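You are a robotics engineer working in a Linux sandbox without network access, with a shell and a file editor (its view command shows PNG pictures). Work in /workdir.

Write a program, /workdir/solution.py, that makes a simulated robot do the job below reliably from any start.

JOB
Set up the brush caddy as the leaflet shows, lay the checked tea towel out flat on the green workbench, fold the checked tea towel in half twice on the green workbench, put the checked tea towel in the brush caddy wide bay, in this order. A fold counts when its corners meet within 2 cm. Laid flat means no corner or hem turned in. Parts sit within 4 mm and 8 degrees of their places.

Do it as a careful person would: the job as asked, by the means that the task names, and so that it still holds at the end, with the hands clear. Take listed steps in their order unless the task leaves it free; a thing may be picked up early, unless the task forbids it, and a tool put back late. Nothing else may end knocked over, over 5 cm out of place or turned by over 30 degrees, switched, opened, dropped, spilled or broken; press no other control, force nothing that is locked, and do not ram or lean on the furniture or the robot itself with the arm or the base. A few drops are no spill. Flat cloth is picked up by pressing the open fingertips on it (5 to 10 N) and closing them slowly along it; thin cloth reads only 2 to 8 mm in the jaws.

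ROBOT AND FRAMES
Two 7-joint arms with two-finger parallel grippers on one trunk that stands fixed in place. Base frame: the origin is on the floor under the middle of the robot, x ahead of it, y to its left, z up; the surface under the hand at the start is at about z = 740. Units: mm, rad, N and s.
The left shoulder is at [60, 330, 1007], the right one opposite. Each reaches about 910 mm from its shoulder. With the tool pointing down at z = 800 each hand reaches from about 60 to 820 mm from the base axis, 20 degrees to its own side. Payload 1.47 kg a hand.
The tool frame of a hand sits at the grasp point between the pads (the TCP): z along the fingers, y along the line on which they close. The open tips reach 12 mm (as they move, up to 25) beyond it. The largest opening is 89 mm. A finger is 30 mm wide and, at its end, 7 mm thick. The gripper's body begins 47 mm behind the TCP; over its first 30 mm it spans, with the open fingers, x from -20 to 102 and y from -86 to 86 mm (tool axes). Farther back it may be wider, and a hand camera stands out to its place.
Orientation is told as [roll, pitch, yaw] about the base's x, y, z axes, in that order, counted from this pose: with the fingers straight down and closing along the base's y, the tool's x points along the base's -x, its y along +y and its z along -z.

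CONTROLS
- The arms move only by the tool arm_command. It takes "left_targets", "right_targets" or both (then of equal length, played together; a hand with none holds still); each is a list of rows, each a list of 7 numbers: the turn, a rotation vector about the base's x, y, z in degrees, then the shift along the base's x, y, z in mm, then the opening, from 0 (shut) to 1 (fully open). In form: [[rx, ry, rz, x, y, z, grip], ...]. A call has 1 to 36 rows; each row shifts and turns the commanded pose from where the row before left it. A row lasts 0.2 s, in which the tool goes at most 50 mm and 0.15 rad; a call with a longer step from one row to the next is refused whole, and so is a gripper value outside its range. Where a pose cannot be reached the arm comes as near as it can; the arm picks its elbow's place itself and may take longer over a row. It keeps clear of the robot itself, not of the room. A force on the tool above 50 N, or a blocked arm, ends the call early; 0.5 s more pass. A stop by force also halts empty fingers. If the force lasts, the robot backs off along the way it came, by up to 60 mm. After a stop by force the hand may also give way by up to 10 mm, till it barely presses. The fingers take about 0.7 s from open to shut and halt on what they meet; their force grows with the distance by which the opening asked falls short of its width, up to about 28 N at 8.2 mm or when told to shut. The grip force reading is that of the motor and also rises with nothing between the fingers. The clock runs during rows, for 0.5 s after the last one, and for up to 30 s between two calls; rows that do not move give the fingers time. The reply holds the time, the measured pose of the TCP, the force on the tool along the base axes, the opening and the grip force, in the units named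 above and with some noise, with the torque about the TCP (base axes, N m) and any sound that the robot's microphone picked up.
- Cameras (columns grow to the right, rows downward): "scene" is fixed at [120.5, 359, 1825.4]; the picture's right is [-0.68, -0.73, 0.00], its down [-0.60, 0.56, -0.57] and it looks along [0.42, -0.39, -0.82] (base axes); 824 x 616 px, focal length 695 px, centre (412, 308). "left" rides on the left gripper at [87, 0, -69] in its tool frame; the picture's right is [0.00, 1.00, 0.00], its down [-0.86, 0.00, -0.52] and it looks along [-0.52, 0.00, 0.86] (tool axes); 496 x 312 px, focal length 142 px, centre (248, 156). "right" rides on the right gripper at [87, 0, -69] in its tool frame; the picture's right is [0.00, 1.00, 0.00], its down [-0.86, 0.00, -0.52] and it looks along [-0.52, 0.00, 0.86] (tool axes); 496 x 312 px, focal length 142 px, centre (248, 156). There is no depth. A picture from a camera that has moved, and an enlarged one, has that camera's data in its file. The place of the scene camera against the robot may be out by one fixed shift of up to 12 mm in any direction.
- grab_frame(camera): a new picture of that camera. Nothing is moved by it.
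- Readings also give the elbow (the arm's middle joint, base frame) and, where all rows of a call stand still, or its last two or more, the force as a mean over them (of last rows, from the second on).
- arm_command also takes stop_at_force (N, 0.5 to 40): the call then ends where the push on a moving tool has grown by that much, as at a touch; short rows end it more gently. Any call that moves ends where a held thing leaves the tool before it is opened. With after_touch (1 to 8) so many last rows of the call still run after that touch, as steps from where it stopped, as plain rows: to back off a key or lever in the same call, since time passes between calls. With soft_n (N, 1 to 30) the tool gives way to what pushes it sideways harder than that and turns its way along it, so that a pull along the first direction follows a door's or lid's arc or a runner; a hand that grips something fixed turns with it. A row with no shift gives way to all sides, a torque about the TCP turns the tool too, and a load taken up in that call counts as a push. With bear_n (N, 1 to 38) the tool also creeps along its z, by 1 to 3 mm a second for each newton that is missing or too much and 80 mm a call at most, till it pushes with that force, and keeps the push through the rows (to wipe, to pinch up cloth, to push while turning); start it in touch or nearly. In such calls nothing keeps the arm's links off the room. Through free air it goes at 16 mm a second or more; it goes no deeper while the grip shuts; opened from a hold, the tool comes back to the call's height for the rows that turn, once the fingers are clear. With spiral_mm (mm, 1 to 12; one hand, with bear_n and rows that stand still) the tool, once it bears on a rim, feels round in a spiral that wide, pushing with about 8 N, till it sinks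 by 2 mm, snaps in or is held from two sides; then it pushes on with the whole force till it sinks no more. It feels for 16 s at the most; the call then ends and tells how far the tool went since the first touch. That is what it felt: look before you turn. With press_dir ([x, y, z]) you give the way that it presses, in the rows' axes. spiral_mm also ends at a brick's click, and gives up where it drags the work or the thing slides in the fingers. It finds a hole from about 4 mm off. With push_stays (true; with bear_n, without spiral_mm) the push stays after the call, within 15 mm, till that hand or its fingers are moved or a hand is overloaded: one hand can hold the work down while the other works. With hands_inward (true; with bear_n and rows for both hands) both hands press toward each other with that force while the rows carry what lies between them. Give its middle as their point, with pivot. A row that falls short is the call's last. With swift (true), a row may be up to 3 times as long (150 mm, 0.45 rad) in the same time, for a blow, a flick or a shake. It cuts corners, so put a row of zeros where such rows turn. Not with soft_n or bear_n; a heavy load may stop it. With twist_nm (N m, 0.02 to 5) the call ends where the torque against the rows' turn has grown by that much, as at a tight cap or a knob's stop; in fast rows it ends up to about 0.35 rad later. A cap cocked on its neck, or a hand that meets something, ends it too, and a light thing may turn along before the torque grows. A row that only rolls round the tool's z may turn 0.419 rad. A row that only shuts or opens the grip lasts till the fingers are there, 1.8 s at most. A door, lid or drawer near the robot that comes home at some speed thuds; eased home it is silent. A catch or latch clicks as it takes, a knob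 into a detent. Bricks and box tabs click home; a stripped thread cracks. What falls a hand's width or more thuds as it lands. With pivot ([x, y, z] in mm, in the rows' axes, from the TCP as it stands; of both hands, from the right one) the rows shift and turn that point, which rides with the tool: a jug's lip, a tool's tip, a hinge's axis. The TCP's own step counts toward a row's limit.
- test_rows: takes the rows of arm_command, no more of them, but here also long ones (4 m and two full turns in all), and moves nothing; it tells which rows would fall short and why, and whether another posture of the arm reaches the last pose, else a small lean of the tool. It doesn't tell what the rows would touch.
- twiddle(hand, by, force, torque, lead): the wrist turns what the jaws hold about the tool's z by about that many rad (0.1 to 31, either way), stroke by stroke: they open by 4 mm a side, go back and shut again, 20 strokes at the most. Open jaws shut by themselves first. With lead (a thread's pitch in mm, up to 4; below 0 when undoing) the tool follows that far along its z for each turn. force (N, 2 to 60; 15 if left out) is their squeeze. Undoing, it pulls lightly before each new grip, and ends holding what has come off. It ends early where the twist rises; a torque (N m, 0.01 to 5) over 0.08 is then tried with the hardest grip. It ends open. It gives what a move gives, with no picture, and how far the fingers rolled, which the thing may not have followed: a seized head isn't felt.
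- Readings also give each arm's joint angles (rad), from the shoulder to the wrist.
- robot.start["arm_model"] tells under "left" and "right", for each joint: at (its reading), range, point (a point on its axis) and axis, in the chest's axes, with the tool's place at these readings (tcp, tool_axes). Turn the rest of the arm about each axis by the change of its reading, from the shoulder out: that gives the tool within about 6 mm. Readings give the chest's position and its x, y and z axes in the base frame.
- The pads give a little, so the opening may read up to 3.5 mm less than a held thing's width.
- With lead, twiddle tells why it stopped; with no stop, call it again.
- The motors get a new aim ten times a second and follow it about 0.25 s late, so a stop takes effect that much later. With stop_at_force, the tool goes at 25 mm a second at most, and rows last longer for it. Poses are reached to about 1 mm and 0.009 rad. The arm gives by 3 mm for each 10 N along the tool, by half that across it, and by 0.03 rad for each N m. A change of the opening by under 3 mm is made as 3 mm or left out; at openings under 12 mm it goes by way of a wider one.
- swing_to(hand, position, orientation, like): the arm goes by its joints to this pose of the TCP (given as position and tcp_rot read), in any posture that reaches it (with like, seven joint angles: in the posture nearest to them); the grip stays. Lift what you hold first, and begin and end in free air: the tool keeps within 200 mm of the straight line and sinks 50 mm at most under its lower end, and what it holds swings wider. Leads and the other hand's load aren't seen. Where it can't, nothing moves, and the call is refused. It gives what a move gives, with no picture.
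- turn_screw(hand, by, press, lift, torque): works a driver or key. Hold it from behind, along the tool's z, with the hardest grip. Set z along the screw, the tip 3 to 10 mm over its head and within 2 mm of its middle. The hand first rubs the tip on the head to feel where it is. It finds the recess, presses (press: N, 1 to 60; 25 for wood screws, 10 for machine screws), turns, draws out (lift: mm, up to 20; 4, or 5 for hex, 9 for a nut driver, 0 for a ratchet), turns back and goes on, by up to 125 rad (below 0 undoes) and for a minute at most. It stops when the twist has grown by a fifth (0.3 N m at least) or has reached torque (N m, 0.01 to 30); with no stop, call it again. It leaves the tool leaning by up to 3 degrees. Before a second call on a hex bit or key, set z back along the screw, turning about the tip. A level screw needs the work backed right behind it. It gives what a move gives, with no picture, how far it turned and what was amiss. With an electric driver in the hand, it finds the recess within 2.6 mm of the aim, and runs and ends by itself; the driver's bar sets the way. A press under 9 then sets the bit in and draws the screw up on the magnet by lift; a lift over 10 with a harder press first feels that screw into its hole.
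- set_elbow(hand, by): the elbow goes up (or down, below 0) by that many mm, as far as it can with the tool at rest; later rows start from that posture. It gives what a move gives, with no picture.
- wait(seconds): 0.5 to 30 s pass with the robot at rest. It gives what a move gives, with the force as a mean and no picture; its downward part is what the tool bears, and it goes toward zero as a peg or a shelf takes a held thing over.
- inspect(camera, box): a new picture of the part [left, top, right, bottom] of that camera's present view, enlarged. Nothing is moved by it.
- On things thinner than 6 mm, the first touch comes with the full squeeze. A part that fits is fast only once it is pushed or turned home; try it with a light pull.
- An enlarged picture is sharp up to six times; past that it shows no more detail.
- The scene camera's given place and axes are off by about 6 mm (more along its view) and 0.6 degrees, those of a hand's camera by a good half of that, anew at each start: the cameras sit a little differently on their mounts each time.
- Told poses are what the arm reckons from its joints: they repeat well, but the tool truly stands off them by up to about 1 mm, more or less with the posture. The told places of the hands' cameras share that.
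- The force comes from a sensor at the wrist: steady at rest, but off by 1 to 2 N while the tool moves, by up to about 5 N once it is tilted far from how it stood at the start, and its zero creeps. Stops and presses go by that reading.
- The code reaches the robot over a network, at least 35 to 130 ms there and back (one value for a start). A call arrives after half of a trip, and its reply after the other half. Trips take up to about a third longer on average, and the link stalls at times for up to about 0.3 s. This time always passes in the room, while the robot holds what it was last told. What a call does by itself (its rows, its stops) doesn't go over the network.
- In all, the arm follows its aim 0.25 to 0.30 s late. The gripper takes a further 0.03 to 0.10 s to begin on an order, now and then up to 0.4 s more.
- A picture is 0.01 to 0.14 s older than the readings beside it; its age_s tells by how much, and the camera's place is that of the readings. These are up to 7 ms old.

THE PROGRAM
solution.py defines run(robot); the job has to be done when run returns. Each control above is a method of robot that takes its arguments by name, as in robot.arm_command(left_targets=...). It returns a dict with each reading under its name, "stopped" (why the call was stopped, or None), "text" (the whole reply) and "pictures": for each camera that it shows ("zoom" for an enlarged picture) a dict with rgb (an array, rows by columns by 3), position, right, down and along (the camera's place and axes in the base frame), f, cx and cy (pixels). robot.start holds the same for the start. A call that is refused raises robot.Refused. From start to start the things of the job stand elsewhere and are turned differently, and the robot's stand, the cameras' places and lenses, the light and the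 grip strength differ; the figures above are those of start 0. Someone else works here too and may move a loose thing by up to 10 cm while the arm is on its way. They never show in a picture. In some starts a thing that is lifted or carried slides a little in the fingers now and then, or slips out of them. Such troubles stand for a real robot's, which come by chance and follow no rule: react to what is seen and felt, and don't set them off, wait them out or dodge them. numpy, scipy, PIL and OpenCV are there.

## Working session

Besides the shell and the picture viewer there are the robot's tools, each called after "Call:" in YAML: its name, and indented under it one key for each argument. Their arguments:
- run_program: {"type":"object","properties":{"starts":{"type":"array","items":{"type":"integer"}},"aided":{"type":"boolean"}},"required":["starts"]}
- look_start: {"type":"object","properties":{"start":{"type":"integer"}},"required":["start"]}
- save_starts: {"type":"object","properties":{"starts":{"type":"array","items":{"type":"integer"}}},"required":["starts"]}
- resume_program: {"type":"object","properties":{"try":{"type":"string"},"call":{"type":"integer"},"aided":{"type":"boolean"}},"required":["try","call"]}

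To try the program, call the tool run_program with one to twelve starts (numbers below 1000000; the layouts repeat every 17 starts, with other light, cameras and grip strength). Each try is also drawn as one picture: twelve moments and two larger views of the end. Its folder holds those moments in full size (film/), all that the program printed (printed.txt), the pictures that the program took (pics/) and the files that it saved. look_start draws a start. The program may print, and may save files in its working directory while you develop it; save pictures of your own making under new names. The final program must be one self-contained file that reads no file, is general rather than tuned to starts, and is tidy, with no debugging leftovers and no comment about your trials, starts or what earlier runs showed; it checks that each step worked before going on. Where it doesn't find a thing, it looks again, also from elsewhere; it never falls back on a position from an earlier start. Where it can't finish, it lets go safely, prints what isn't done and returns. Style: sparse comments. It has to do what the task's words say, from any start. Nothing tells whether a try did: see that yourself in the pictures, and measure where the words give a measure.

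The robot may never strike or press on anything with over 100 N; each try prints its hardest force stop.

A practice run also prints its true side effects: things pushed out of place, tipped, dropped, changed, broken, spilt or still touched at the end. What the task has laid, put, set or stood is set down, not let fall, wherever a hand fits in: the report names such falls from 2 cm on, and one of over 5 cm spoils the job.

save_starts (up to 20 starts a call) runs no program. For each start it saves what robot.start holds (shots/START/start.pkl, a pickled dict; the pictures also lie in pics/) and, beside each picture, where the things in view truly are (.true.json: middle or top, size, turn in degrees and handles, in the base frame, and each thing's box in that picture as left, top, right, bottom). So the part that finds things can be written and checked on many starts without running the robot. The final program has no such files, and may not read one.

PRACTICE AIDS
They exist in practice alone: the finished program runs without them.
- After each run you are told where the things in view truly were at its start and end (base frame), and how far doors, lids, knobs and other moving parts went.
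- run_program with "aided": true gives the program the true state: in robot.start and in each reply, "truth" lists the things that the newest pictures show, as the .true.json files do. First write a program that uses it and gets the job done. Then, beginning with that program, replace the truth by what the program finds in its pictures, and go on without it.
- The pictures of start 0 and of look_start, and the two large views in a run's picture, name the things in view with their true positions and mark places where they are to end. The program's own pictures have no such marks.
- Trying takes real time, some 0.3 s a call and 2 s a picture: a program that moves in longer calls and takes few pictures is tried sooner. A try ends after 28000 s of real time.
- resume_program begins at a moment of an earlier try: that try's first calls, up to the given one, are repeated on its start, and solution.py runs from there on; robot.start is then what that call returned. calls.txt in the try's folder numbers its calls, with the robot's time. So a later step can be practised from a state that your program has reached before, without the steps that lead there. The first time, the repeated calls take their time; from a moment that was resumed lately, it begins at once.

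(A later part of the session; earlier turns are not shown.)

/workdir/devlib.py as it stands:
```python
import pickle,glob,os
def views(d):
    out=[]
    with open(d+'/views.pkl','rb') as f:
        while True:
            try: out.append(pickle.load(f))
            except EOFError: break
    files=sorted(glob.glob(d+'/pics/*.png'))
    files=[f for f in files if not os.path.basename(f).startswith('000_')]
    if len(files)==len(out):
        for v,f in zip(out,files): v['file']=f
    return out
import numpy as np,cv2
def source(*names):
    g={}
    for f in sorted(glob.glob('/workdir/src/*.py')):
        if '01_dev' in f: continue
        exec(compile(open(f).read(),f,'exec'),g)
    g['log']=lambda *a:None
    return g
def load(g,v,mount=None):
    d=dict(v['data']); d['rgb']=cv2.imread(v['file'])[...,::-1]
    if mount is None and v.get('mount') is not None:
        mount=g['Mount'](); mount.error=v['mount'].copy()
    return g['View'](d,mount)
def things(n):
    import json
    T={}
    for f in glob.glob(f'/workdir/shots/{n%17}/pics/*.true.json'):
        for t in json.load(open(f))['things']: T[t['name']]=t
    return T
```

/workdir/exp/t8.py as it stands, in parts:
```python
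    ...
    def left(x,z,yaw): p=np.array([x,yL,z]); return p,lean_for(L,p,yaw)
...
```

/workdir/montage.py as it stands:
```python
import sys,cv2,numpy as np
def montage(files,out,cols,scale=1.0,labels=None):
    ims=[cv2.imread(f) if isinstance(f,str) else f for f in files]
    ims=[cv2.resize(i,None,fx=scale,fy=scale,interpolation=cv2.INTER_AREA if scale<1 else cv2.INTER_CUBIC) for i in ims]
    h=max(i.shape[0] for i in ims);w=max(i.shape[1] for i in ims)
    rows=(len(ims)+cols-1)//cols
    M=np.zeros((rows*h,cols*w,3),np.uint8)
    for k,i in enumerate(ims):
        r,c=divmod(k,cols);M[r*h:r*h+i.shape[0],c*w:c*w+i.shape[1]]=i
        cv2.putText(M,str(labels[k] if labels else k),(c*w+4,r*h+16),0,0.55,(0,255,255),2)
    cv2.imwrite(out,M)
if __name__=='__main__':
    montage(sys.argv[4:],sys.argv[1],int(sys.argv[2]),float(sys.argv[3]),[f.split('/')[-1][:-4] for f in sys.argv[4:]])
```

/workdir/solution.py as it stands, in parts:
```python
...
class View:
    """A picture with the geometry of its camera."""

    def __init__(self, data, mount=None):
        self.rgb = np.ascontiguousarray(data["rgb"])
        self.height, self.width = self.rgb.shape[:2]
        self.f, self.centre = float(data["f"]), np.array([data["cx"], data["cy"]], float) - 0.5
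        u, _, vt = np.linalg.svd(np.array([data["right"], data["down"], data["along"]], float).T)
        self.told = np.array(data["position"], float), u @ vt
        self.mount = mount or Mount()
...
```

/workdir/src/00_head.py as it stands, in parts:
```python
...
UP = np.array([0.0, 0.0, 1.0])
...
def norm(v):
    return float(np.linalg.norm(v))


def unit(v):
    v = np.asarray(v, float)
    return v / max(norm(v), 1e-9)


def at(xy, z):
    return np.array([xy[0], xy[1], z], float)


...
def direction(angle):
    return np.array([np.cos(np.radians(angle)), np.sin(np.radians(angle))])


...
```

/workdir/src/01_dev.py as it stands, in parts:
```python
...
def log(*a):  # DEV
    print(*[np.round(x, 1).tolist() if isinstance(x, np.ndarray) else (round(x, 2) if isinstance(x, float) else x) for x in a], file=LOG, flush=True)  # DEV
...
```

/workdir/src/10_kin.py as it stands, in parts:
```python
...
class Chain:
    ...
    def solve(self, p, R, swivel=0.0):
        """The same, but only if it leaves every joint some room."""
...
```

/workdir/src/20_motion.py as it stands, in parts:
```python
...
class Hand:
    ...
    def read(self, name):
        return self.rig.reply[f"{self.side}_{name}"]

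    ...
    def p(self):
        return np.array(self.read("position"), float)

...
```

View /workdir/tmp/a.png

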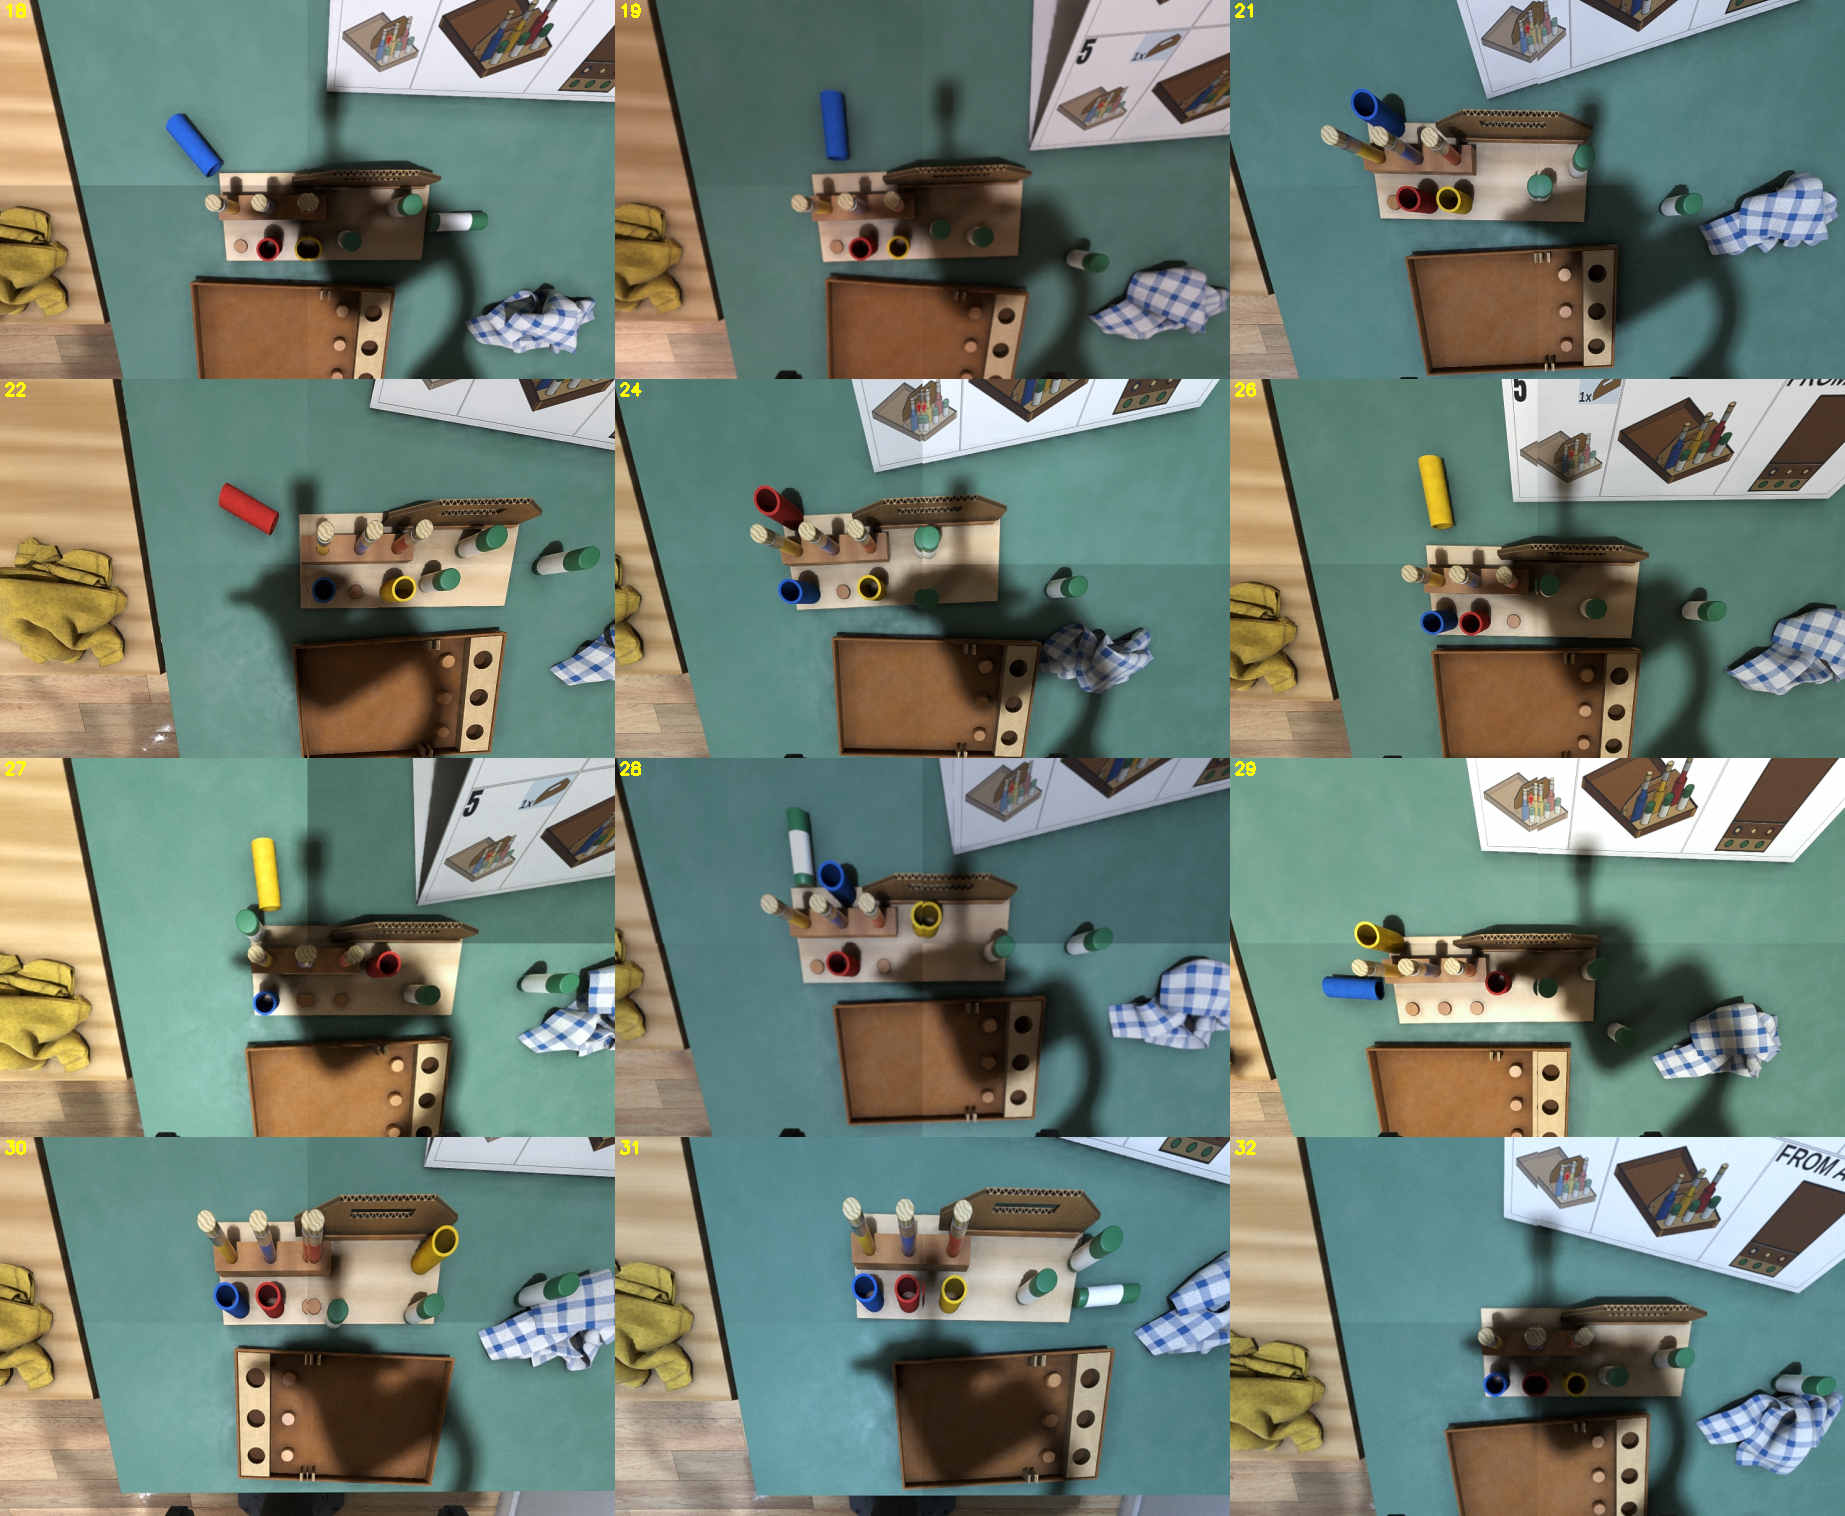

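View /workdir/tmp/b.png

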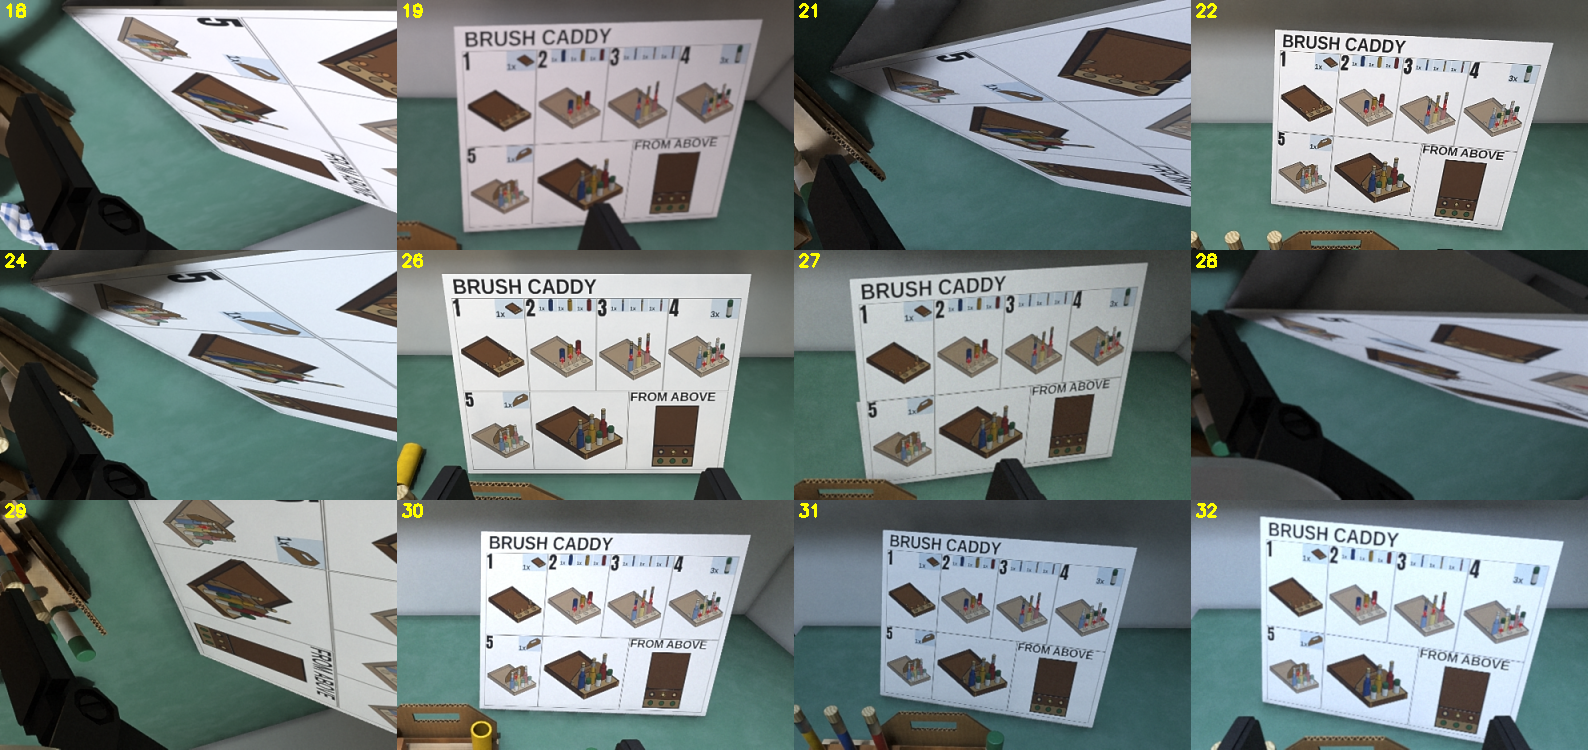

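```bash
cd /workdir; tail -3 runs/025_start18/log.txt | cut -c1-420; grep -h "out of reach\|passed" runs/025_*/log.txt | cut -c1-260 | head -20; python3 - <<'E'
import sys; sys.path.insert(0,'/workdir')
import devlib,cv2,numpy as np
from montage import montage
V=devlib.views('runs/025_start22')
montage([v['file'] for v in V if v['tag']=='cal'],'tmp/a.png',2,1.8)
E
```

```text
   . 51.6 rt43 r 2 [546.7, 17.2, 966.3] y-145 l0 j3 0.2 F [-0.3, -0.3, -0.1] g 88.7 0.1  
   . 53.8 rt45 r 3 [626.6, 70.5, 916.2] y-145 l0 j3 0.2 F [0.0, -0.4, 0.0] g 88.7 0.0  
   . 55.3 rt47 r 16 [626.6, 69.6, 962.1] y-145 l0 j3 0.1 F [0.1, -0.3, 0.0] g 88.7 0.0  right hand out of reach, approached as far as the arm can: row 2 (row 2: the arm is stretched; short by 38.0 mm and 0.0 rad)
   . 55.3 rt47 r 16 [626.6, 69.6, 962.1] y-145 l0 j3 0.1 F [0.1, -0.3, 0.0] g 88.7 0.0  right hand out of reach, approached as far as the arm can: row 2 (row 2: the arm is stretched; short by 38.0 mm and 0.0 rad)
   . 55.7 rt52 r 15 [607.2, 126.5, 988.1] y-140 l6 j3 0.2 F [-0.3, 0.0, 0.4] g 88.9 0.0  right hand out of reach, approached as far as the arm can: row 1 (row 1: the arm is stretched; short by 12.0 mm and 0.0 rad)
   . 48.5 rt45 r 16 [636.0, 94.2, 930.1] y-144 l3 j3 0.2 F [0.1, -0.3, -0.2] g 88.8 0.1  right hand out of reach, approached as far as the arm can: row 1 (row 1: the arm is stretched; short by 27.0 mm and 0.0 rad)
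   . 51.3 rt50 r 15 [685.3, 76.8, 970.8] y-147 l12 j3 0.2 F [0.0, -0.5, -0.4] g 88.8 0.1  right hand out of reach, approached as far as the arm can: row 2 (row 2: the arm is stretched; short by 30.0 mm and 0.0 rad)
   . 49.7 rt50 r 18 [513.2, 181.0, 990.3] y-132 l0 j3 0.2 F [0.0, 0.2, 0.5] g 88.8 0.1  right hand out of reach, approached as far as the arm can: row 2 (row 2: the arm is stretched; short by 12.0 mm and 0.0 rad)
```

View /workdir/tmp/a.png

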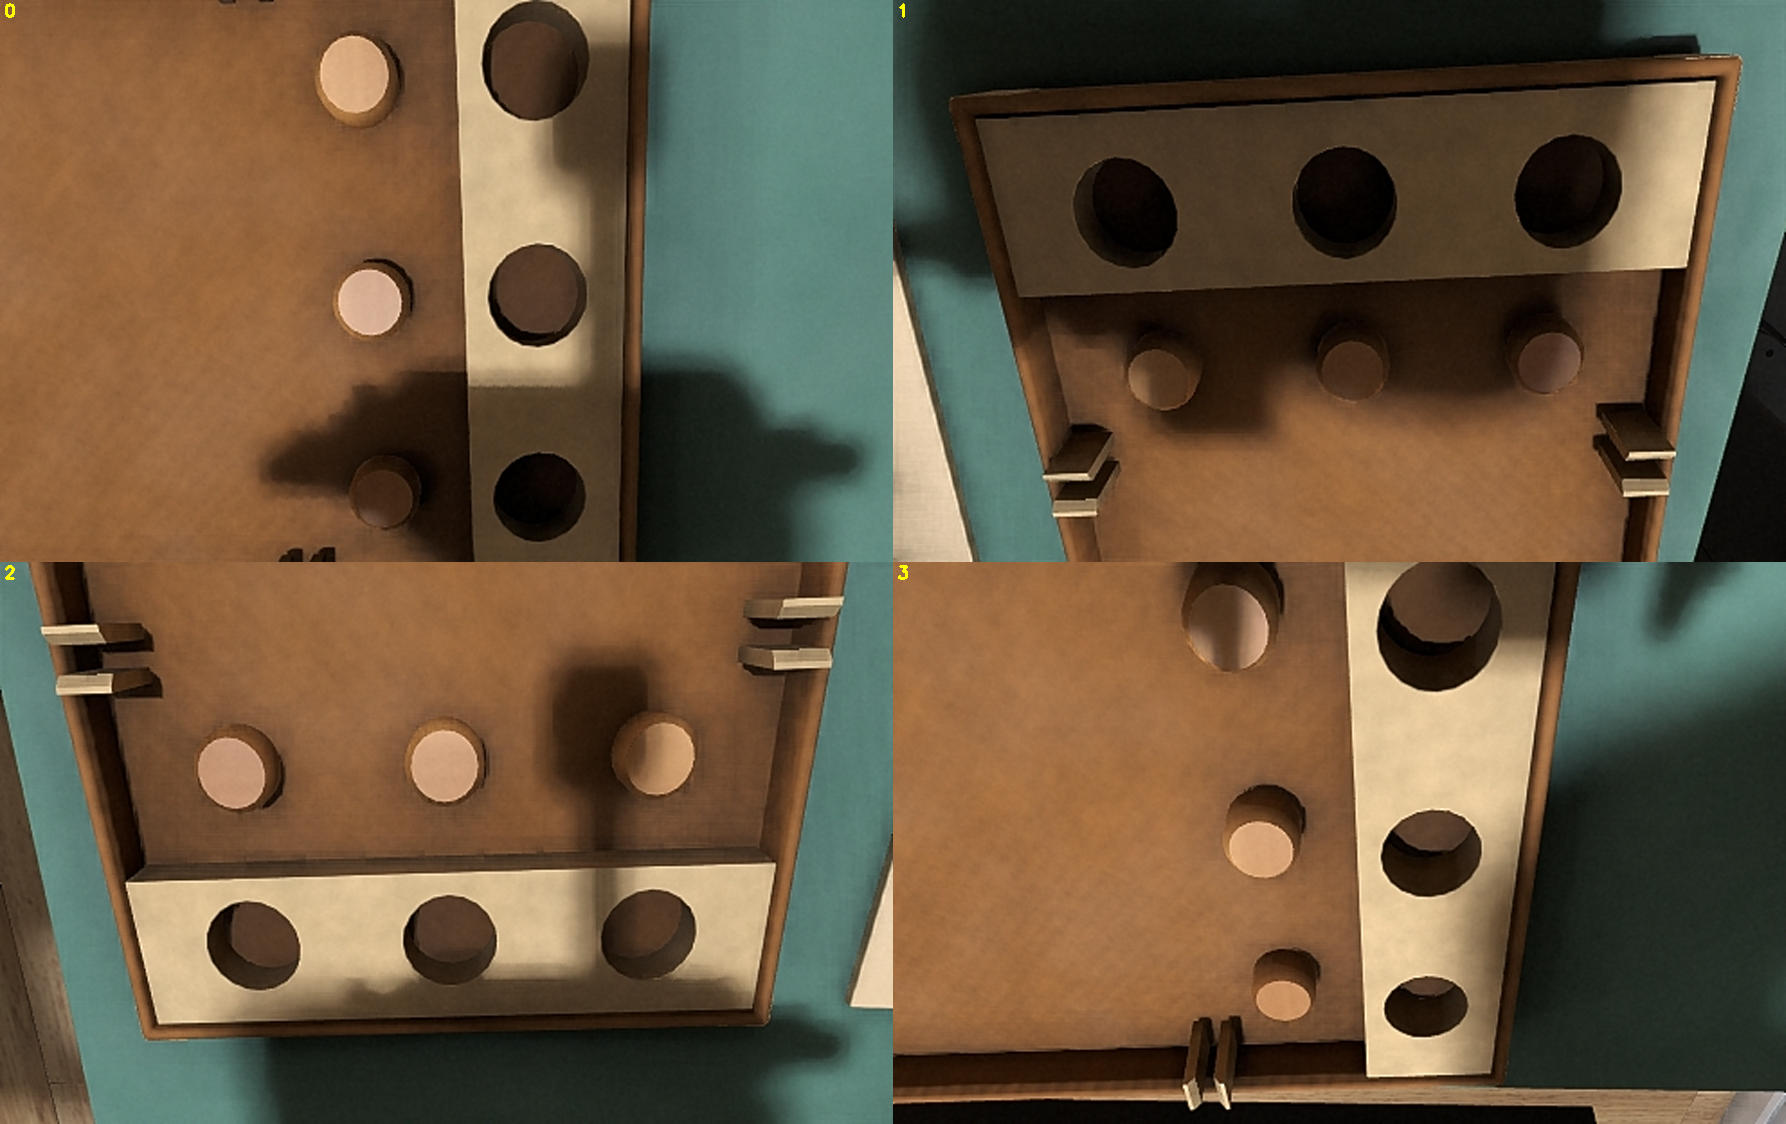

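```bash
cd /workdir; python3 - <<'E'
import sys; sys.path.insert(0,'/workdir')
import devlib,cv2,numpy as np
from montage import montage
f=[]
for d,keys in (('024_start0',['paste stick 555','handle','blue stencil']),('025_start28',['paste stick 687','blue tube']),('025_start31',['paste stick 610 -337']),('025_start29',['blue tube','handle']),('025_start22',['red tube'])):
    V=devlib.views('runs/'+d)
    f+=[v['file'] for k in keys for v in V if k in (v['tag'] or '')]
montage(f,'tmp/a.png',3,1.25)
E
```

```text
(no output)
```

View /workdir/tmp/a.png

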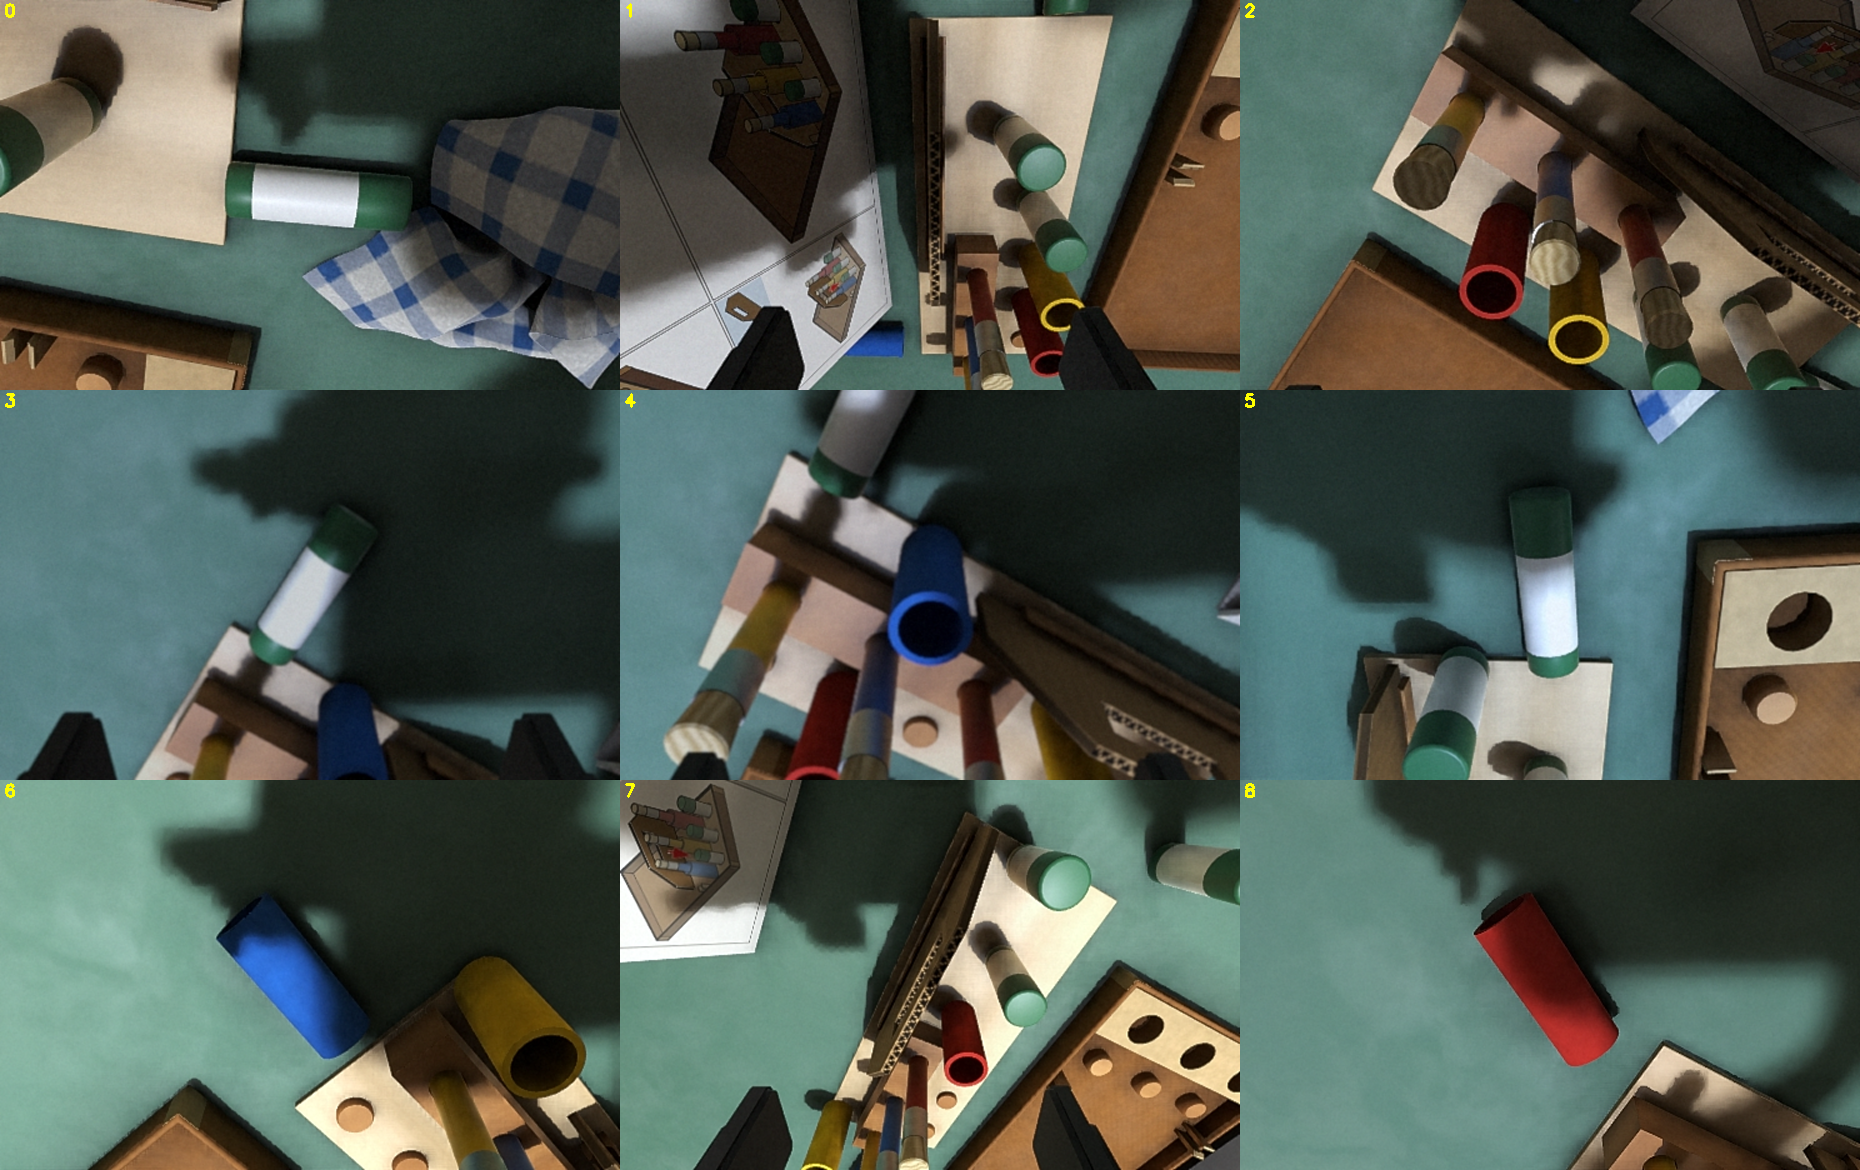

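```bash
cd /workdir; cat > src/05_view.py <<'E'
# ---------------------------------------------------------------- pictures

class Lens:
    """What is learnt about a hand camera: how it truly sits (a turn and a shift in its own axes) and its colour cast."""

    def __init__(self):
        self.error = np.zeros(6)
        self.cast = np.zeros(2)


def lookup(image, pixels):
    flat = np.float32(pixels).reshape(-1, 2)
    padded = np.vstack([flat, np.zeros((-len(flat) % 512, 2), np.float32)]).reshape(-1, 512, 2)
    values = cv2.remap(image, padded, None, cv2.INTER_LINEAR, borderMode=cv2.BORDER_REPLICATE)
    return values.reshape(-1, *image.shape[2:])[:len(flat)].reshape(pixels.shape[:-1] + image.shape[2:])


class View:
    """A picture with the geometry of its camera."""

    def __init__(self, data, lens=None):
        self.rgb = np.ascontiguousarray(data["rgb"])
        self.logs = np.log(cv2.GaussianBlur(np.float32(self.rgb), (0, 0), 0.8) + 6)
        self.height, self.width = self.rgb.shape[:2]
        self.f, self.centre = float(data["f"]), np.array([data["cx"], data["cy"]], float) - 0.5
        u, _, vt = np.linalg.svd(np.array([data["right"], data["down"], data["along"]], float).T)
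        self.told = np.array(data["position"], float), u @ vt
        self.lens = lens or Lens()
        self.maps = {}

    @property
    def eye(self):
        return self.told[0] + self.told[1] @ self.lens.error[3:]

    @property
    def axes(self):
        return self.told[1] @ cv2.Rodrigues(self.lens.error[:3])[0]

    def project(self, points):
        local = (np.asarray(points, float) - self.eye) @ self.axes
        return self.centre + self.f * local[..., :2] / np.maximum(local[..., 2:], 1.0)

    def inside(self, pixels, margin=0.0):
        u, v = pixels[..., 0], pixels[..., 1]
        return (u >= margin) & (v >= margin) & (u <= self.width - 1 - margin) & (v <= self.height - 1 - margin)

    def across(self, points, tangents):
        """Where contour points appear, and a step of one millimetre across the contour, to its left."""
        pixels = self.project(points)
        along = self.project(points + tangents) - pixels
        scale = self.f / np.maximum((points - self.eye) @ self.axes[:, 2], 1.0)
        return pixels, along[:, ::-1] * [1, -1] * (scale / (np.linalg.norm(along, axis=1) + 1e-9))[:, None]

    def contrast(self, pixels, steps, signs):
        """The step in colour over each point; with a sign, only a step to brighter or darker on the left counts."""
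        steps = steps * (np.maximum(0.5 * np.linalg.norm(steps, axis=-1), 1.3) / np.linalg.norm(steps, axis=-1))[..., None]
        change = lookup(self.logs, pixels + steps) - lookup(self.logs, pixels - steps)
        grey = change.mean(-1)
        plain = np.sqrt(grey ** 2 + 4 * ((change - grey[..., None]) ** 2).mean(-1))
        return np.where(signs == 0, plain, signs * grey) * self.inside(pixels, 3)

    def edges(self, points, tangents, signs, reach):
        """The strongest edge within reach of each contour point: its pixel, the step across it and a weight."""
        pixels, steps = self.across(points, tangents)
        offsets = np.linspace(-reach, reach, 25)
        strength = self.contrast(pixels[:, None] + offsets[:, None] * steps[:, None], steps[:, None], signs[:, None])
        inner = strength[:, 1:-1]
        peaks = np.where((inner >= strength[:, :-2]) & (inner >= strength[:, 2:]), np.maximum(inner, 0), 0)
        k = 1 + np.argmax(np.sqrt(peaks) * (1 - 0.5 * (offsets[1:-1] / reach) ** 2), axis=1)
        a, b, c = (strength[np.arange(len(k)), k + i] for i in (-1, 0, 1))
        shift = offsets[k] + np.clip((a - c) / np.minimum(a - 2 * b + c, -1e-6) / 2, -0.5, 0.5) * reach / 12
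        weights = np.clip((peaks[np.arange(len(k)), k - 1] - 0.05) / 0.12, 0, 1)
        return pixels + shift[:, None] * steps, steps / (steps ** 2).sum(1, keepdims=True), weights


def arc(centre, u, v, radius, start, end, n, sign=0):
    """A contour round centre from u toward v, as points, tangents and the sign of its contrast."""
    angles = np.radians(start + (end - start) * (np.arange(n) + 0.5) / n)[:, None]
    return (centre + radius * (np.cos(angles) * u + np.sin(angles) * v),
            np.cos(angles) * v - np.sin(angles) * u, np.full(n, sign))


def ring(centre, radius, n=24, sign=0):
    return arc(centre, *np.eye(3)[:2], radius, 0, 360, n, sign)


def line(a, b, n, sign=0):
    return a + np.outer((np.arange(n) + 0.5) / n, b - a), np.tile(unit(b - a), (n, 1)), np.full(n, sign)


def joined(*contours):
    return tuple(np.concatenate(parts) for parts in zip(*contours))


def slide(views, contours, guess, reach):
    """The guess shifted in its first two values to where its contours meet the most edge."""
    shifts = np.stack(np.meshgrid(*[np.arange(-reach, reach + 0.1, 1.0)] * 2), -1).reshape(-1, 2)
    score = np.zeros(len(shifts))
    for view in views:
        points, tangents, signs = contours(guess, view)
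        pixels = view.project(points + np.c_[shifts, np.zeros(len(shifts))][:, None])
        score += np.clip(view.contrast(pixels, view.across(points, tangents)[1], signs), -0.2, 0.35).sum(1)
    return np.r_[guess[:2] + shifts[score.argmax()], guess[2:]]


def refine(views, contours, guess, spread, reaches=(3.0, 1.8, 1.2)):
    """Fits the values behind contours(values, view) to the edges; returns them and the share of points that agree."""
    values = guess = np.array(guess, float)
    spread = np.array(spread, float)

    def misses(x):
        shapes = [contours(x, view)[0] for view in views]
        return np.concatenate([((view.project(points) - pixels) * steps).sum(1)
                               for view, points, (pixels, steps, _) in zip(views, shapes, found)])

    for reach in reaches:
        found = [view.edges(*contours(values, view), reach) for view in views]
        weights = np.concatenate([w for *_, w in found])
        for _ in range(4):
            miss = misses(values)
            J = np.stack([(misses(values + step) - miss) / 0.01 for step in np.diag(spread) * 0.01], 1)
            w = weights / (1 + (miss / (reach / 3)) ** 2) / 0.5
            values = values - spread * np.linalg.solve(J.T @ (J * w[:, None]) + np.eye(len(values)),
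                                                       J.T @ (w * miss) + (values - guess) / spread)
    agree = (weights * (np.abs(misses(values)) < 0.7)).sum()
    seen = sum(view.inside(view.project(contours(values, view)[0]), 3).sum() for view in views)
    return values, agree / max(seen, len(weights) / 3)


E
sed -i 's/Mount()/Lens()/; s/\.mount\b/.lens/g' src/20_motion.py src/01_dev.py
sed -i "s/g\['Mount'\]/g['Lens']/" devlib.py
cat >> devlib.py <<'E'
def survey_dirs():
    return sorted(glob.glob('/workdir/runs/02[45]_*'))
def truth(d):
    import json
    return json.load(open(d+'/truth.json'))
def draw(view,contours,im=None,col=(0,255,0),s=1):
    if im is None: im=cv2.resize(view.rgb[...,::-1],None,fx=s,fy=s,interpolation=cv2.INTER_CUBIC).copy()
    for p in view.project(contours[0]): cv2.circle(im,tuple(int(round(a)) for a in (p+0.5)*s-0.5),1,col,-1)
    return im
E
cat > tmp/cal.py <<'E'
import sys; sys.path.insert(0,'/workdir')
import devlib,cv2,numpy as np
from montage import montage
g=devlib.source(); globals().update(g)
ims=[]
for d in devlib.survey_dirs():
    lens=Lens(); V=[devlib.load(g,v,lens) for v in devlib.views(d) if v['tag']=='cal']
    T={t['name']:t for t in devlib.truth(d)}; c=T['brush caddy']
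    def C(x,view):
        if len(x)>3: lens.error=x[3:9].copy()
        z,r,pitch,pu,pz,pr=x[9:15] if len(x)>9 else (772,13.9,60,78,762,9)
        u=at(direction(x[2]),0); v=np.cross(UP,u); o=at(x,0)
        return joined(*[ring(o+125*u+k*pitch*v+z*UP,r,24,-1) for k in(-1,0,1)],*[ring(o+pu*u+k*pitch*v+pz*UP,pr,16,1) for k in(-1,0,1)])
    x0=np.r_[c['centre'][:2],c['yaw']]
    # per-view slide then linear init
    xs=[slide([v],lambda x,v:tuple(a[:72] for a in C(x,v)),x0,10) for v in V]
    tg=[v.project(C(x,v)[0][:72]) for v,x in zip(V,xs)]
    sp=np.r_[20,20,5,[0.006]*3,[3.5]*3]; g0=np.r_[x0,np.zeros(6)]
    x=least_squares(lambda x:np.r_[np.concatenate([(lambda P:(v.project(P)-t).ravel())(C(x,v)[0][:72])/12 for v,t in zip(V,tg)]),(x-g0)/sp],g0,x_scale=sp).x
    x,q=refine(V,C,np.r_[x,772,13.9,60,78,762,9],np.r_[sp,4,1,2,3,4,1],(3,3,2,1.5,1))
    print(d[-7:],np.round(x[:3]-x0,1),np.round(np.degrees(x[3:6]),2),np.round(x[6:9],1),np.round(x[9:],2),round(q,2))
    if len(ims)<4: ims+=[devlib.draw(v,C(x,v),s=1.5) for v in V]
montage(ims,'tmp/a.png',2)
E
python3 tmp/cal.py
```

```text
_start0 [ 0.2 -0.3 -0.2] [-0.11 -0.1  -0.14] [-0.8  0.   1.9] [767.39  13.91  60.08  75.95 761.48   9.53] 0.93
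_start3 [-1.3 -0.2  0.5] [ 0.24 -0.22 -0.06] [-1.2 -2.1  1.1] [767.81  14.12  61.04  75.19 761.95   9.71] 0.98
start18 [1.5 0.5 0.3] [ 0.04 -0.02  0.18] [ 0.7 -2.7 -0.9] [768.32  13.67  59.25  76.61 762.56   9.46] 0.94
start19 [ 0.1  0.2 -0.7] [-0.08 -0.09  0.19] [ 0.3  0.3 -0.9] [768.88  13.45  59.35  76.61 762.94   9.56] 0.93
start21 [-0.3 -0.1 -0. ] [-0.12 -0.07 -0.1 ] [-2.1 -1.4 -1. ] [767.66  13.91  59.91  76.07 761.88   9.48] 0.93
start22 [-0.3  0.5 -0.1] [ 0.28 -0.42 -0.06] [ 1.9 -2.1 -0.7] [768.46  13.99  60.01  75.95 762.65   9.48] 0.95
start24 [-1.4  0.6  0.2] [-0.27  0.06  0.05] [-1.3 -2.2 -1. ] [768.74  13.68  59.06  76.75 762.97   9.39] 0.95
start26 [0.6 0.5 0.4] [-0.1  -0.2  -0.13] [ 2.2 -1.4  1.3] [768.43  13.9   59.91  76.14 762.45   9.49] 0.98
start27 [ 0.1 -0.8  0.2] [-0.35  0.2   0.16] [-0.   0.9  2.3] [768.21  13.83  60.13  75.89 762.36   9.58] 0.97
start28 [0.9 1.5 0.1] [-0.19 -0.1   0.09] [ 0.8 -1.4 -2.2] [769.36  13.28  58.51  77.25 763.65   9.45] 0.9
start29 [ 0.7  0.7 -0.2] [0.   0.23 0.13] [ 6.  -1.5 -0.8] [767.89  13.66  59.01  76.79 762.21   9.38] 0.95
start30 [-0.2  0.1  0.3] [-0.05 -0.14  0.12] [-2.6  1.7  2.4] [768.24  13.72  59.21  76.62 762.69   9.42] 0.96
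start31 [1.2 0.3 0.2] [0.09 0.14 0.09] [ 2.8 -0.2  2.2] [768.63  13.86  60.05  75.99 762.84   9.56] 0.97
start32 [ 0.2 -0.8 -0.5] [0.18 0.21 0.06] [ 1.8 -0.6 -0.7] [768.99  13.66  59.72  76.16 763.33   9.6 ] 0.95
```

```bash
cd /workdir; python3 - <<'E'
import re
s=open('src/05_view.py').read()
s=s.replace("self.error = np.zeros(6)","self.error = np.zeros(8)").replace("self.lens.error[3:]","self.lens.error[3:6]")
s=s.replace("""        return self.centre + self.f * local[..., :2] / np.maximum(local[..., 2:], 1.0)
""","""        flat = local[..., :2] / np.maximum(local[..., 2:], 1.0)
        bulge = self.lens.error[7] * np.minimum((flat ** 2).sum(-1, keepdims=True), 3)
        return self.centre + self.f * (1 + self.lens.error[6] + bulge) * flat
""")
open('src/05_view.py','w').write(s)
E
cat > tmp/cal.py <<'E'
import sys; sys.path.insert(0,'/workdir')
import devlib,cv2,numpy as np
from montage import montage
g=devlib.source(); globals().update(g)
ims=[]
for d in devlib.survey_dirs():
    lens=Lens(); A=devlib.views(d); V=[devlib.load(g,v,lens) for v in A if v['tag']=='cal']
    W=[devlib.load(g,v,lens) for v in A if v['tag'].startswith('wideR') and v['data']['f']>200]
    T={t['name']:t for t in devlib.truth(d)}; c=T['brush caddy']
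    def C(x,view):
        if len(x)>3: lens.error=x[3:11].copy()
        z,r,pitch,pu,pz,pr=x[11:17] if len(x)>11 else (768,13.9,60,76,762,9.5)
        u=at(direction(x[2]),0); v=np.cross(UP,u); o=at(x,0)
        return joined(*[ring(o+125*u+k*pitch*v+z*UP,r,24,-1) for k in(-1,0,1)],*[ring(o+pu*u+k*pitch*v+pz*UP,pr,16,1) for k in(-1,0,1)])
    x0=np.r_[c['centre'][:2],c['yaw']]
    xs=[slide([v],lambda x,v:tuple(a[:72] for a in C(x,v)),x0,10) for v in V]
    tg=[v.project(C(x,v)[0][:72]) for v,x in zip(V,xs)]
    sp=np.r_[20,20,5,[0.006]*3,[3.5]*3,0.02,0.02]; g0=np.r_[x0,np.zeros(8)]
    x=least_squares(lambda x:np.r_[np.concatenate([(lambda P:(v.project(P)-t).ravel())(C(x,v)[0][:72])/12 for v,t in zip(V,tg)]),(x-g0)/sp],g0,x_scale=sp).x
    x,q=refine(V,C,x,sp,(3,3,2,1.5,1))
    x,q=refine(V+W,C,np.r_[x,768,13.9,60,76,762,9.5],np.r_[sp,4,1,2,3,4,1],(5,4,3,2,1.5,1.2))
    print(d[-7:],round(V[0].f*150/496,1),np.round(x[:3]-x0,1),np.round(np.degrees(x[3:6]),2),np.round(x[6:9],1),np.round(x[9:11],3),np.round(x[11:],2),round(q,2))
E
python3 tmp/cal.py
```

```text
_start0 141.6 [ 0.3 -0.2 -0.3] [-0.14 -0.11 -0.1 ] [-0.8 -0.3  3.3] [-0.004  0.002] [767.36  13.77  59.91  76.   761.5    9.6 ] 0.94
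_start3 140.6 [-1.1  0.3  0.4] [ 0.11 -0.32 -0.01] [-0.8 -4.1  4.7] [0.002 0.006] [767.79  13.76  59.88  76.09 762.04   9.6 ] 0.98
start18 141.6 [1.  0.2 0.6] [-0.1   0.19 -0.04] [ 0.1 -2.4 -3.4] [-0.003 -0.002] [768.23  13.75  60.06  75.95 762.45   9.65] 0.96
start19 141.6 [-0.8  0.1 -0.1] [-0.15  0.04 -0.29] [ 0.3  0.4 -1.9] [-0.004  0.004] [768.77  13.41  59.8   76.12 762.89   9.79] 0.9
start21 140.6 [ 0.3 -0.1 -0.3] [-0.31 -0.12  0.21] [-2.3 -2.2 -0.8] [-0.001 -0.002] [767.65  13.85  59.94  75.98 761.83   9.58] 0.95
start22 141.6 [-0.5  0.5 -0. ] [ 0.12 -0.46 -0.15] [ 2.2 -2.9 -0.6] [ 0.001 -0.002] [768.51  13.88  59.92  75.96 762.78   9.52] 0.96
start24 141.6 [-1.3  0.2  0.1] [-0.33  0.13  0.2 ] [-1.9 -1.6 -3.7] [-0.002  0.002] [768.71  13.76  59.8   76.11 762.9    9.57] 0.94
start26 141.6 [0.3 0.4 0.5] [-0.06 -0.26 -0.32] [ 2.7 -1.1  1.7] [-0.003  0.001] [768.32  13.82  59.97  76.02 762.5    9.58] 0.97
start27 140.6 [-0.3 -0.7  0.4] [-0.41  0.45  0.06] [-1.   0.4  3.1] [-0.001  0.004] [768.21  13.67  59.96  76.04 762.24   9.65] 0.96
start28 141.6 [0.4 1.  0.4] [-0.34 -0.17 -0.23] [ 1.6 -0.9 -6.6] [-0.003  0.007] [769.11  13.35  59.68  76.3  763.31   9.75] 0.88
start29 140.6 [ 0.5  0.3 -0.1] [-0.14  0.46  0.09] [ 5.2 -1.  -4. ] [-0.002 -0.005] [767.86  13.78  59.99  75.99 762.05   9.6 ] 0.96
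start30 141.6 [-0.4  0.4  0.2] [-0.18 -0.23  0.22] [-2.4  2.2 -0.9] [-0.001  0.001] [768.16  13.82  60.08  75.89 762.51   9.64] 0.97
start31 141.6 [0.8 0.2 0.4] [ 0.04  0.07 -0.21] [ 3.5 -0.4  3.6] [-0.006 -0.008] [768.71  13.8   60.11  75.86 762.9    9.63] 0.97
start32 140.6 [ 0.3 -0.8 -0.6] [0.19 0.26 0.12] [ 1.5 -0.4 -1. ] [-0.001 -0.001] [769.01  13.57  59.93  76.02 763.16   9.71] 0.96
```

```bash
cd /workdir; python3 - <<'E'
s=open('src/05_view.py').read()
s=s.replace("self.error = np.zeros(8)","self.error = np.zeros(6)").replace("self.lens.error[3:6]","self.lens.error[3:]")
s=s.replace("""        flat = local[..., :2] / np.maximum(local[..., 2:], 1.0)
        bulge = self.lens.error[7] * np.minimum((flat ** 2).sum(-1, keepdims=True), 3)
        return self.centre + self.f * (1 + self.lens.error[6] + bulge) * flat
""","""        return self.centre + self.f * local[..., :2] / np.maximum(local[..., 2:], 1.0)
""")
open('src/05_view.py','w').write(s)
E
cat > tmp/cal.py <<'E'
import sys,pickle; sys.path.insert(0,'/workdir')
import devlib,cv2,numpy as np
from montage import montage
g=devlib.source(); globals().update(g)
out={}
for d in devlib.survey_dirs():
    lens=Lens(); A=devlib.views(d); V=[devlib.load(g,v,lens) for v in A if v['tag']=='cal']
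    W=[devlib.load(g,v,lens) for v in A if v['tag'].startswith('wideR') and v['data']['f']>200]
    T={t['name']:t for t in devlib.truth(d)}; c=T['brush caddy']
    def C(x,view):
        if len(x)>3: lens.error=x[3:9].copy()
        z,r,pitch,pu,pz,pr=(768+(x[9] if len(x)>9 else 0),13.8,60,76,762+(x[9] if len(x)>9 else 0),9.6)
        u=at(direction(x[2]),0); v=np.cross(UP,u); o=at(x,0)
        return joined(*[ring(o+125*u+k*pitch*v+z*UP,r,24,-1) for k in(-1,0,1)],*[ring(o+pu*u+k*pitch*v+pz*UP,pr,16,1) for k in(-1,0,1)])
    x0=np.r_[c['centre'][:2],c['yaw']]
    xs=[slide([v],lambda x,v:tuple(a[:72] for a in C(x,v)),x0,10) for v in V]
    tg=[v.project(C(x,v)[0][:72]) for v,x in zip(V,xs)]
    sp=np.r_[20,20,5,[0.006]*3,[3.5]*3,2]; g0=np.r_[x0,np.zeros(7)]
    x=least_squares(lambda x:np.r_[np.concatenate([(lambda P:(v.project(P)-t).ravel())(C(x,v)[0][:72])/12 for v,t in zip(V,tg)]),(x-g0)/sp],g0,x_scale=sp).x
    x1,q=refine(V,C,x,sp,(3,3,2,1.5,1))
    x,q=refine(V+W,C,x1,sp,(4,3,2,1.5,1.2))
    for y in (x1,x): print(d[-7:],np.round(y[:3]-x0,1),np.round(np.degrees(y[3:6]),2),np.round(y[6:],1),round(q,2))
    out[d]=x
pickle.dump(out,open('tmp/cal.pkl','wb'))
E
python3 tmp/cal.py | tail -14
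cat > tmp/rect.py <<'E'
import sys,pickle; sys.path.insert(0,'/workdir')
import devlib,cv2,numpy as np
from montage import montage
g=devlib.source(); globals().update(g)
CAL=pickle.load(open('/workdir/tmp/cal.pkl','rb'))
def rect(view,o,u,v,ur,vr,s=6):
    U,W=np.meshgrid(np.arange(*ur,1/s),np.arange(*vr,1/s)[::-1])
    uv=view.project(o+U[...,None]*u+W[...,None]*v).astype(np.float32)
    im=cv2.remap(view.rgb[...,::-1].copy(),uv,None,cv2.INTER_CUBIC); im=np.uint8(255*(im/255.)**0.7)
    for a in range(int(np.ceil(ur[0]/10))*10,int(ur[1]),10):
        x=int((a-ur[0])*s); cv2.line(im,(x,0),(x,im.shape[0]),(255,255,0),1); cv2.putText(im,str(a),(x+2,im.shape[0]-4),0,0.35,(0,255,255),1)
    for a in range(int(np.ceil(vr[0]/10))*10,int(vr[1]),10):
        y=int((vr[1]-a)*s); cv2.line(im,(0,y),(im.shape[1],y),(255,255,0),1); cv2.putText(im,str(a),(2,y-2),0,0.35,(0,255,255),1)
    return im
def get(d,tag):
    lens=Lens(); lens.error=CAL[d][3:9]
    return [devlib.load(g,v,lens) for v in devlib.views(d) if tag in v['tag']]
if __name__=='__main__':
    d='/workdir/runs/025_start22'; x=CAL[d]; u=at(direction(x[2]),0); v=np.cross(UP,u)
    V=get(d,'cal'); ims=[]
    for z in (788,794):
        for k,sg in ((1,1),(2,1),(1,-1),(2,-1),(3,1)):
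            ims.append(rect(V[k],at(x,z),u,v,(20,65),(70,110) if sg>0 else (-110,-70),8))
    montage(ims,'tmp/a.png',5)
    d='/workdir/runs/025_start31'; T={t['name']:t for t in devlib.truth(d)}; h=T['caddy handle']; u=at(direction(h['yaw']),0); n=np.cross(UP,u)
    V=get(d,'leaf')+get(d,'wideR1')
    ims=[rect(w,at(h['centre'],746)-3*n,u,UP,(-105,105),(-5,100),4) for w in V if w.inside(w.project(np.array(h['centre'])))]
    montage(ims,'tmp/b.png',2)
E
python3 tmp/rect.py
```

```text
start26 [0.5 0.4 0.4] [-0.11 -0.23 -0.18] [ 2.4 -1.3  1.   0.4] 0.98
start26 [0.3 0.4 0.5] [-0.04 -0.26 -0.32] [ 2.7 -1.   0.9  0.4] 0.98
start27 [ 0.1 -0.7  0.2] [-0.34  0.2   0.17] [-0.1  0.8  2.8  0.3] 0.95
start27 [-0.3 -0.7  0.4] [-0.38  0.44  0.05] [-0.9  0.6  2.8  0.2] 0.95
start28 [0.9 0.9 0.1] [-0.23 -0.08  0.11] [ 0.7  0.2 -8.4  1.2] 0.77
start28 [0.6 0.8 0.3] [-0.27 -0.16 -0.12] [ 1.4  0.  -8.5  1.3] 0.77
start29 [ 0.7  0.3 -0.2] [-0.01  0.23  0.13] [ 6.1 -0.4 -4.7 -0.1] 0.97
start29 [ 0.5  0.4 -0.1] [-0.11  0.39  0.08] [ 5.5 -0.9 -5.  -0.1] 0.97
start30 [-0.1  0.3  0.4] [-0.05 -0.16  0.08] [-2.5  2.7 -0.6  0.3] 0.97
start30 [-0.4  0.4  0.2] [-0.17 -0.26  0.21] [-2.3  2.2 -0.8  0.4] 0.97
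start31 [1.2 0.3 0.2] [0.07 0.13 0.11] [ 2.8 -0.4  2.4  0.7] 0.93
start31 [0.6 0.3 0.5] [ 0.11  0.22 -0.2 ] [ 2.8 -0.1  2.   0.6] 0.93
start32 [ 0.3 -0.9 -0.6] [0.17 0.23 0.12] [ 1.6 -0.2 -1.9  1.1] 0.91
start32 [ 0.3 -0.9 -0.6] [0.26 0.27 0.11] [ 1.5  0.2 -1.9  1.1] 0.91
```

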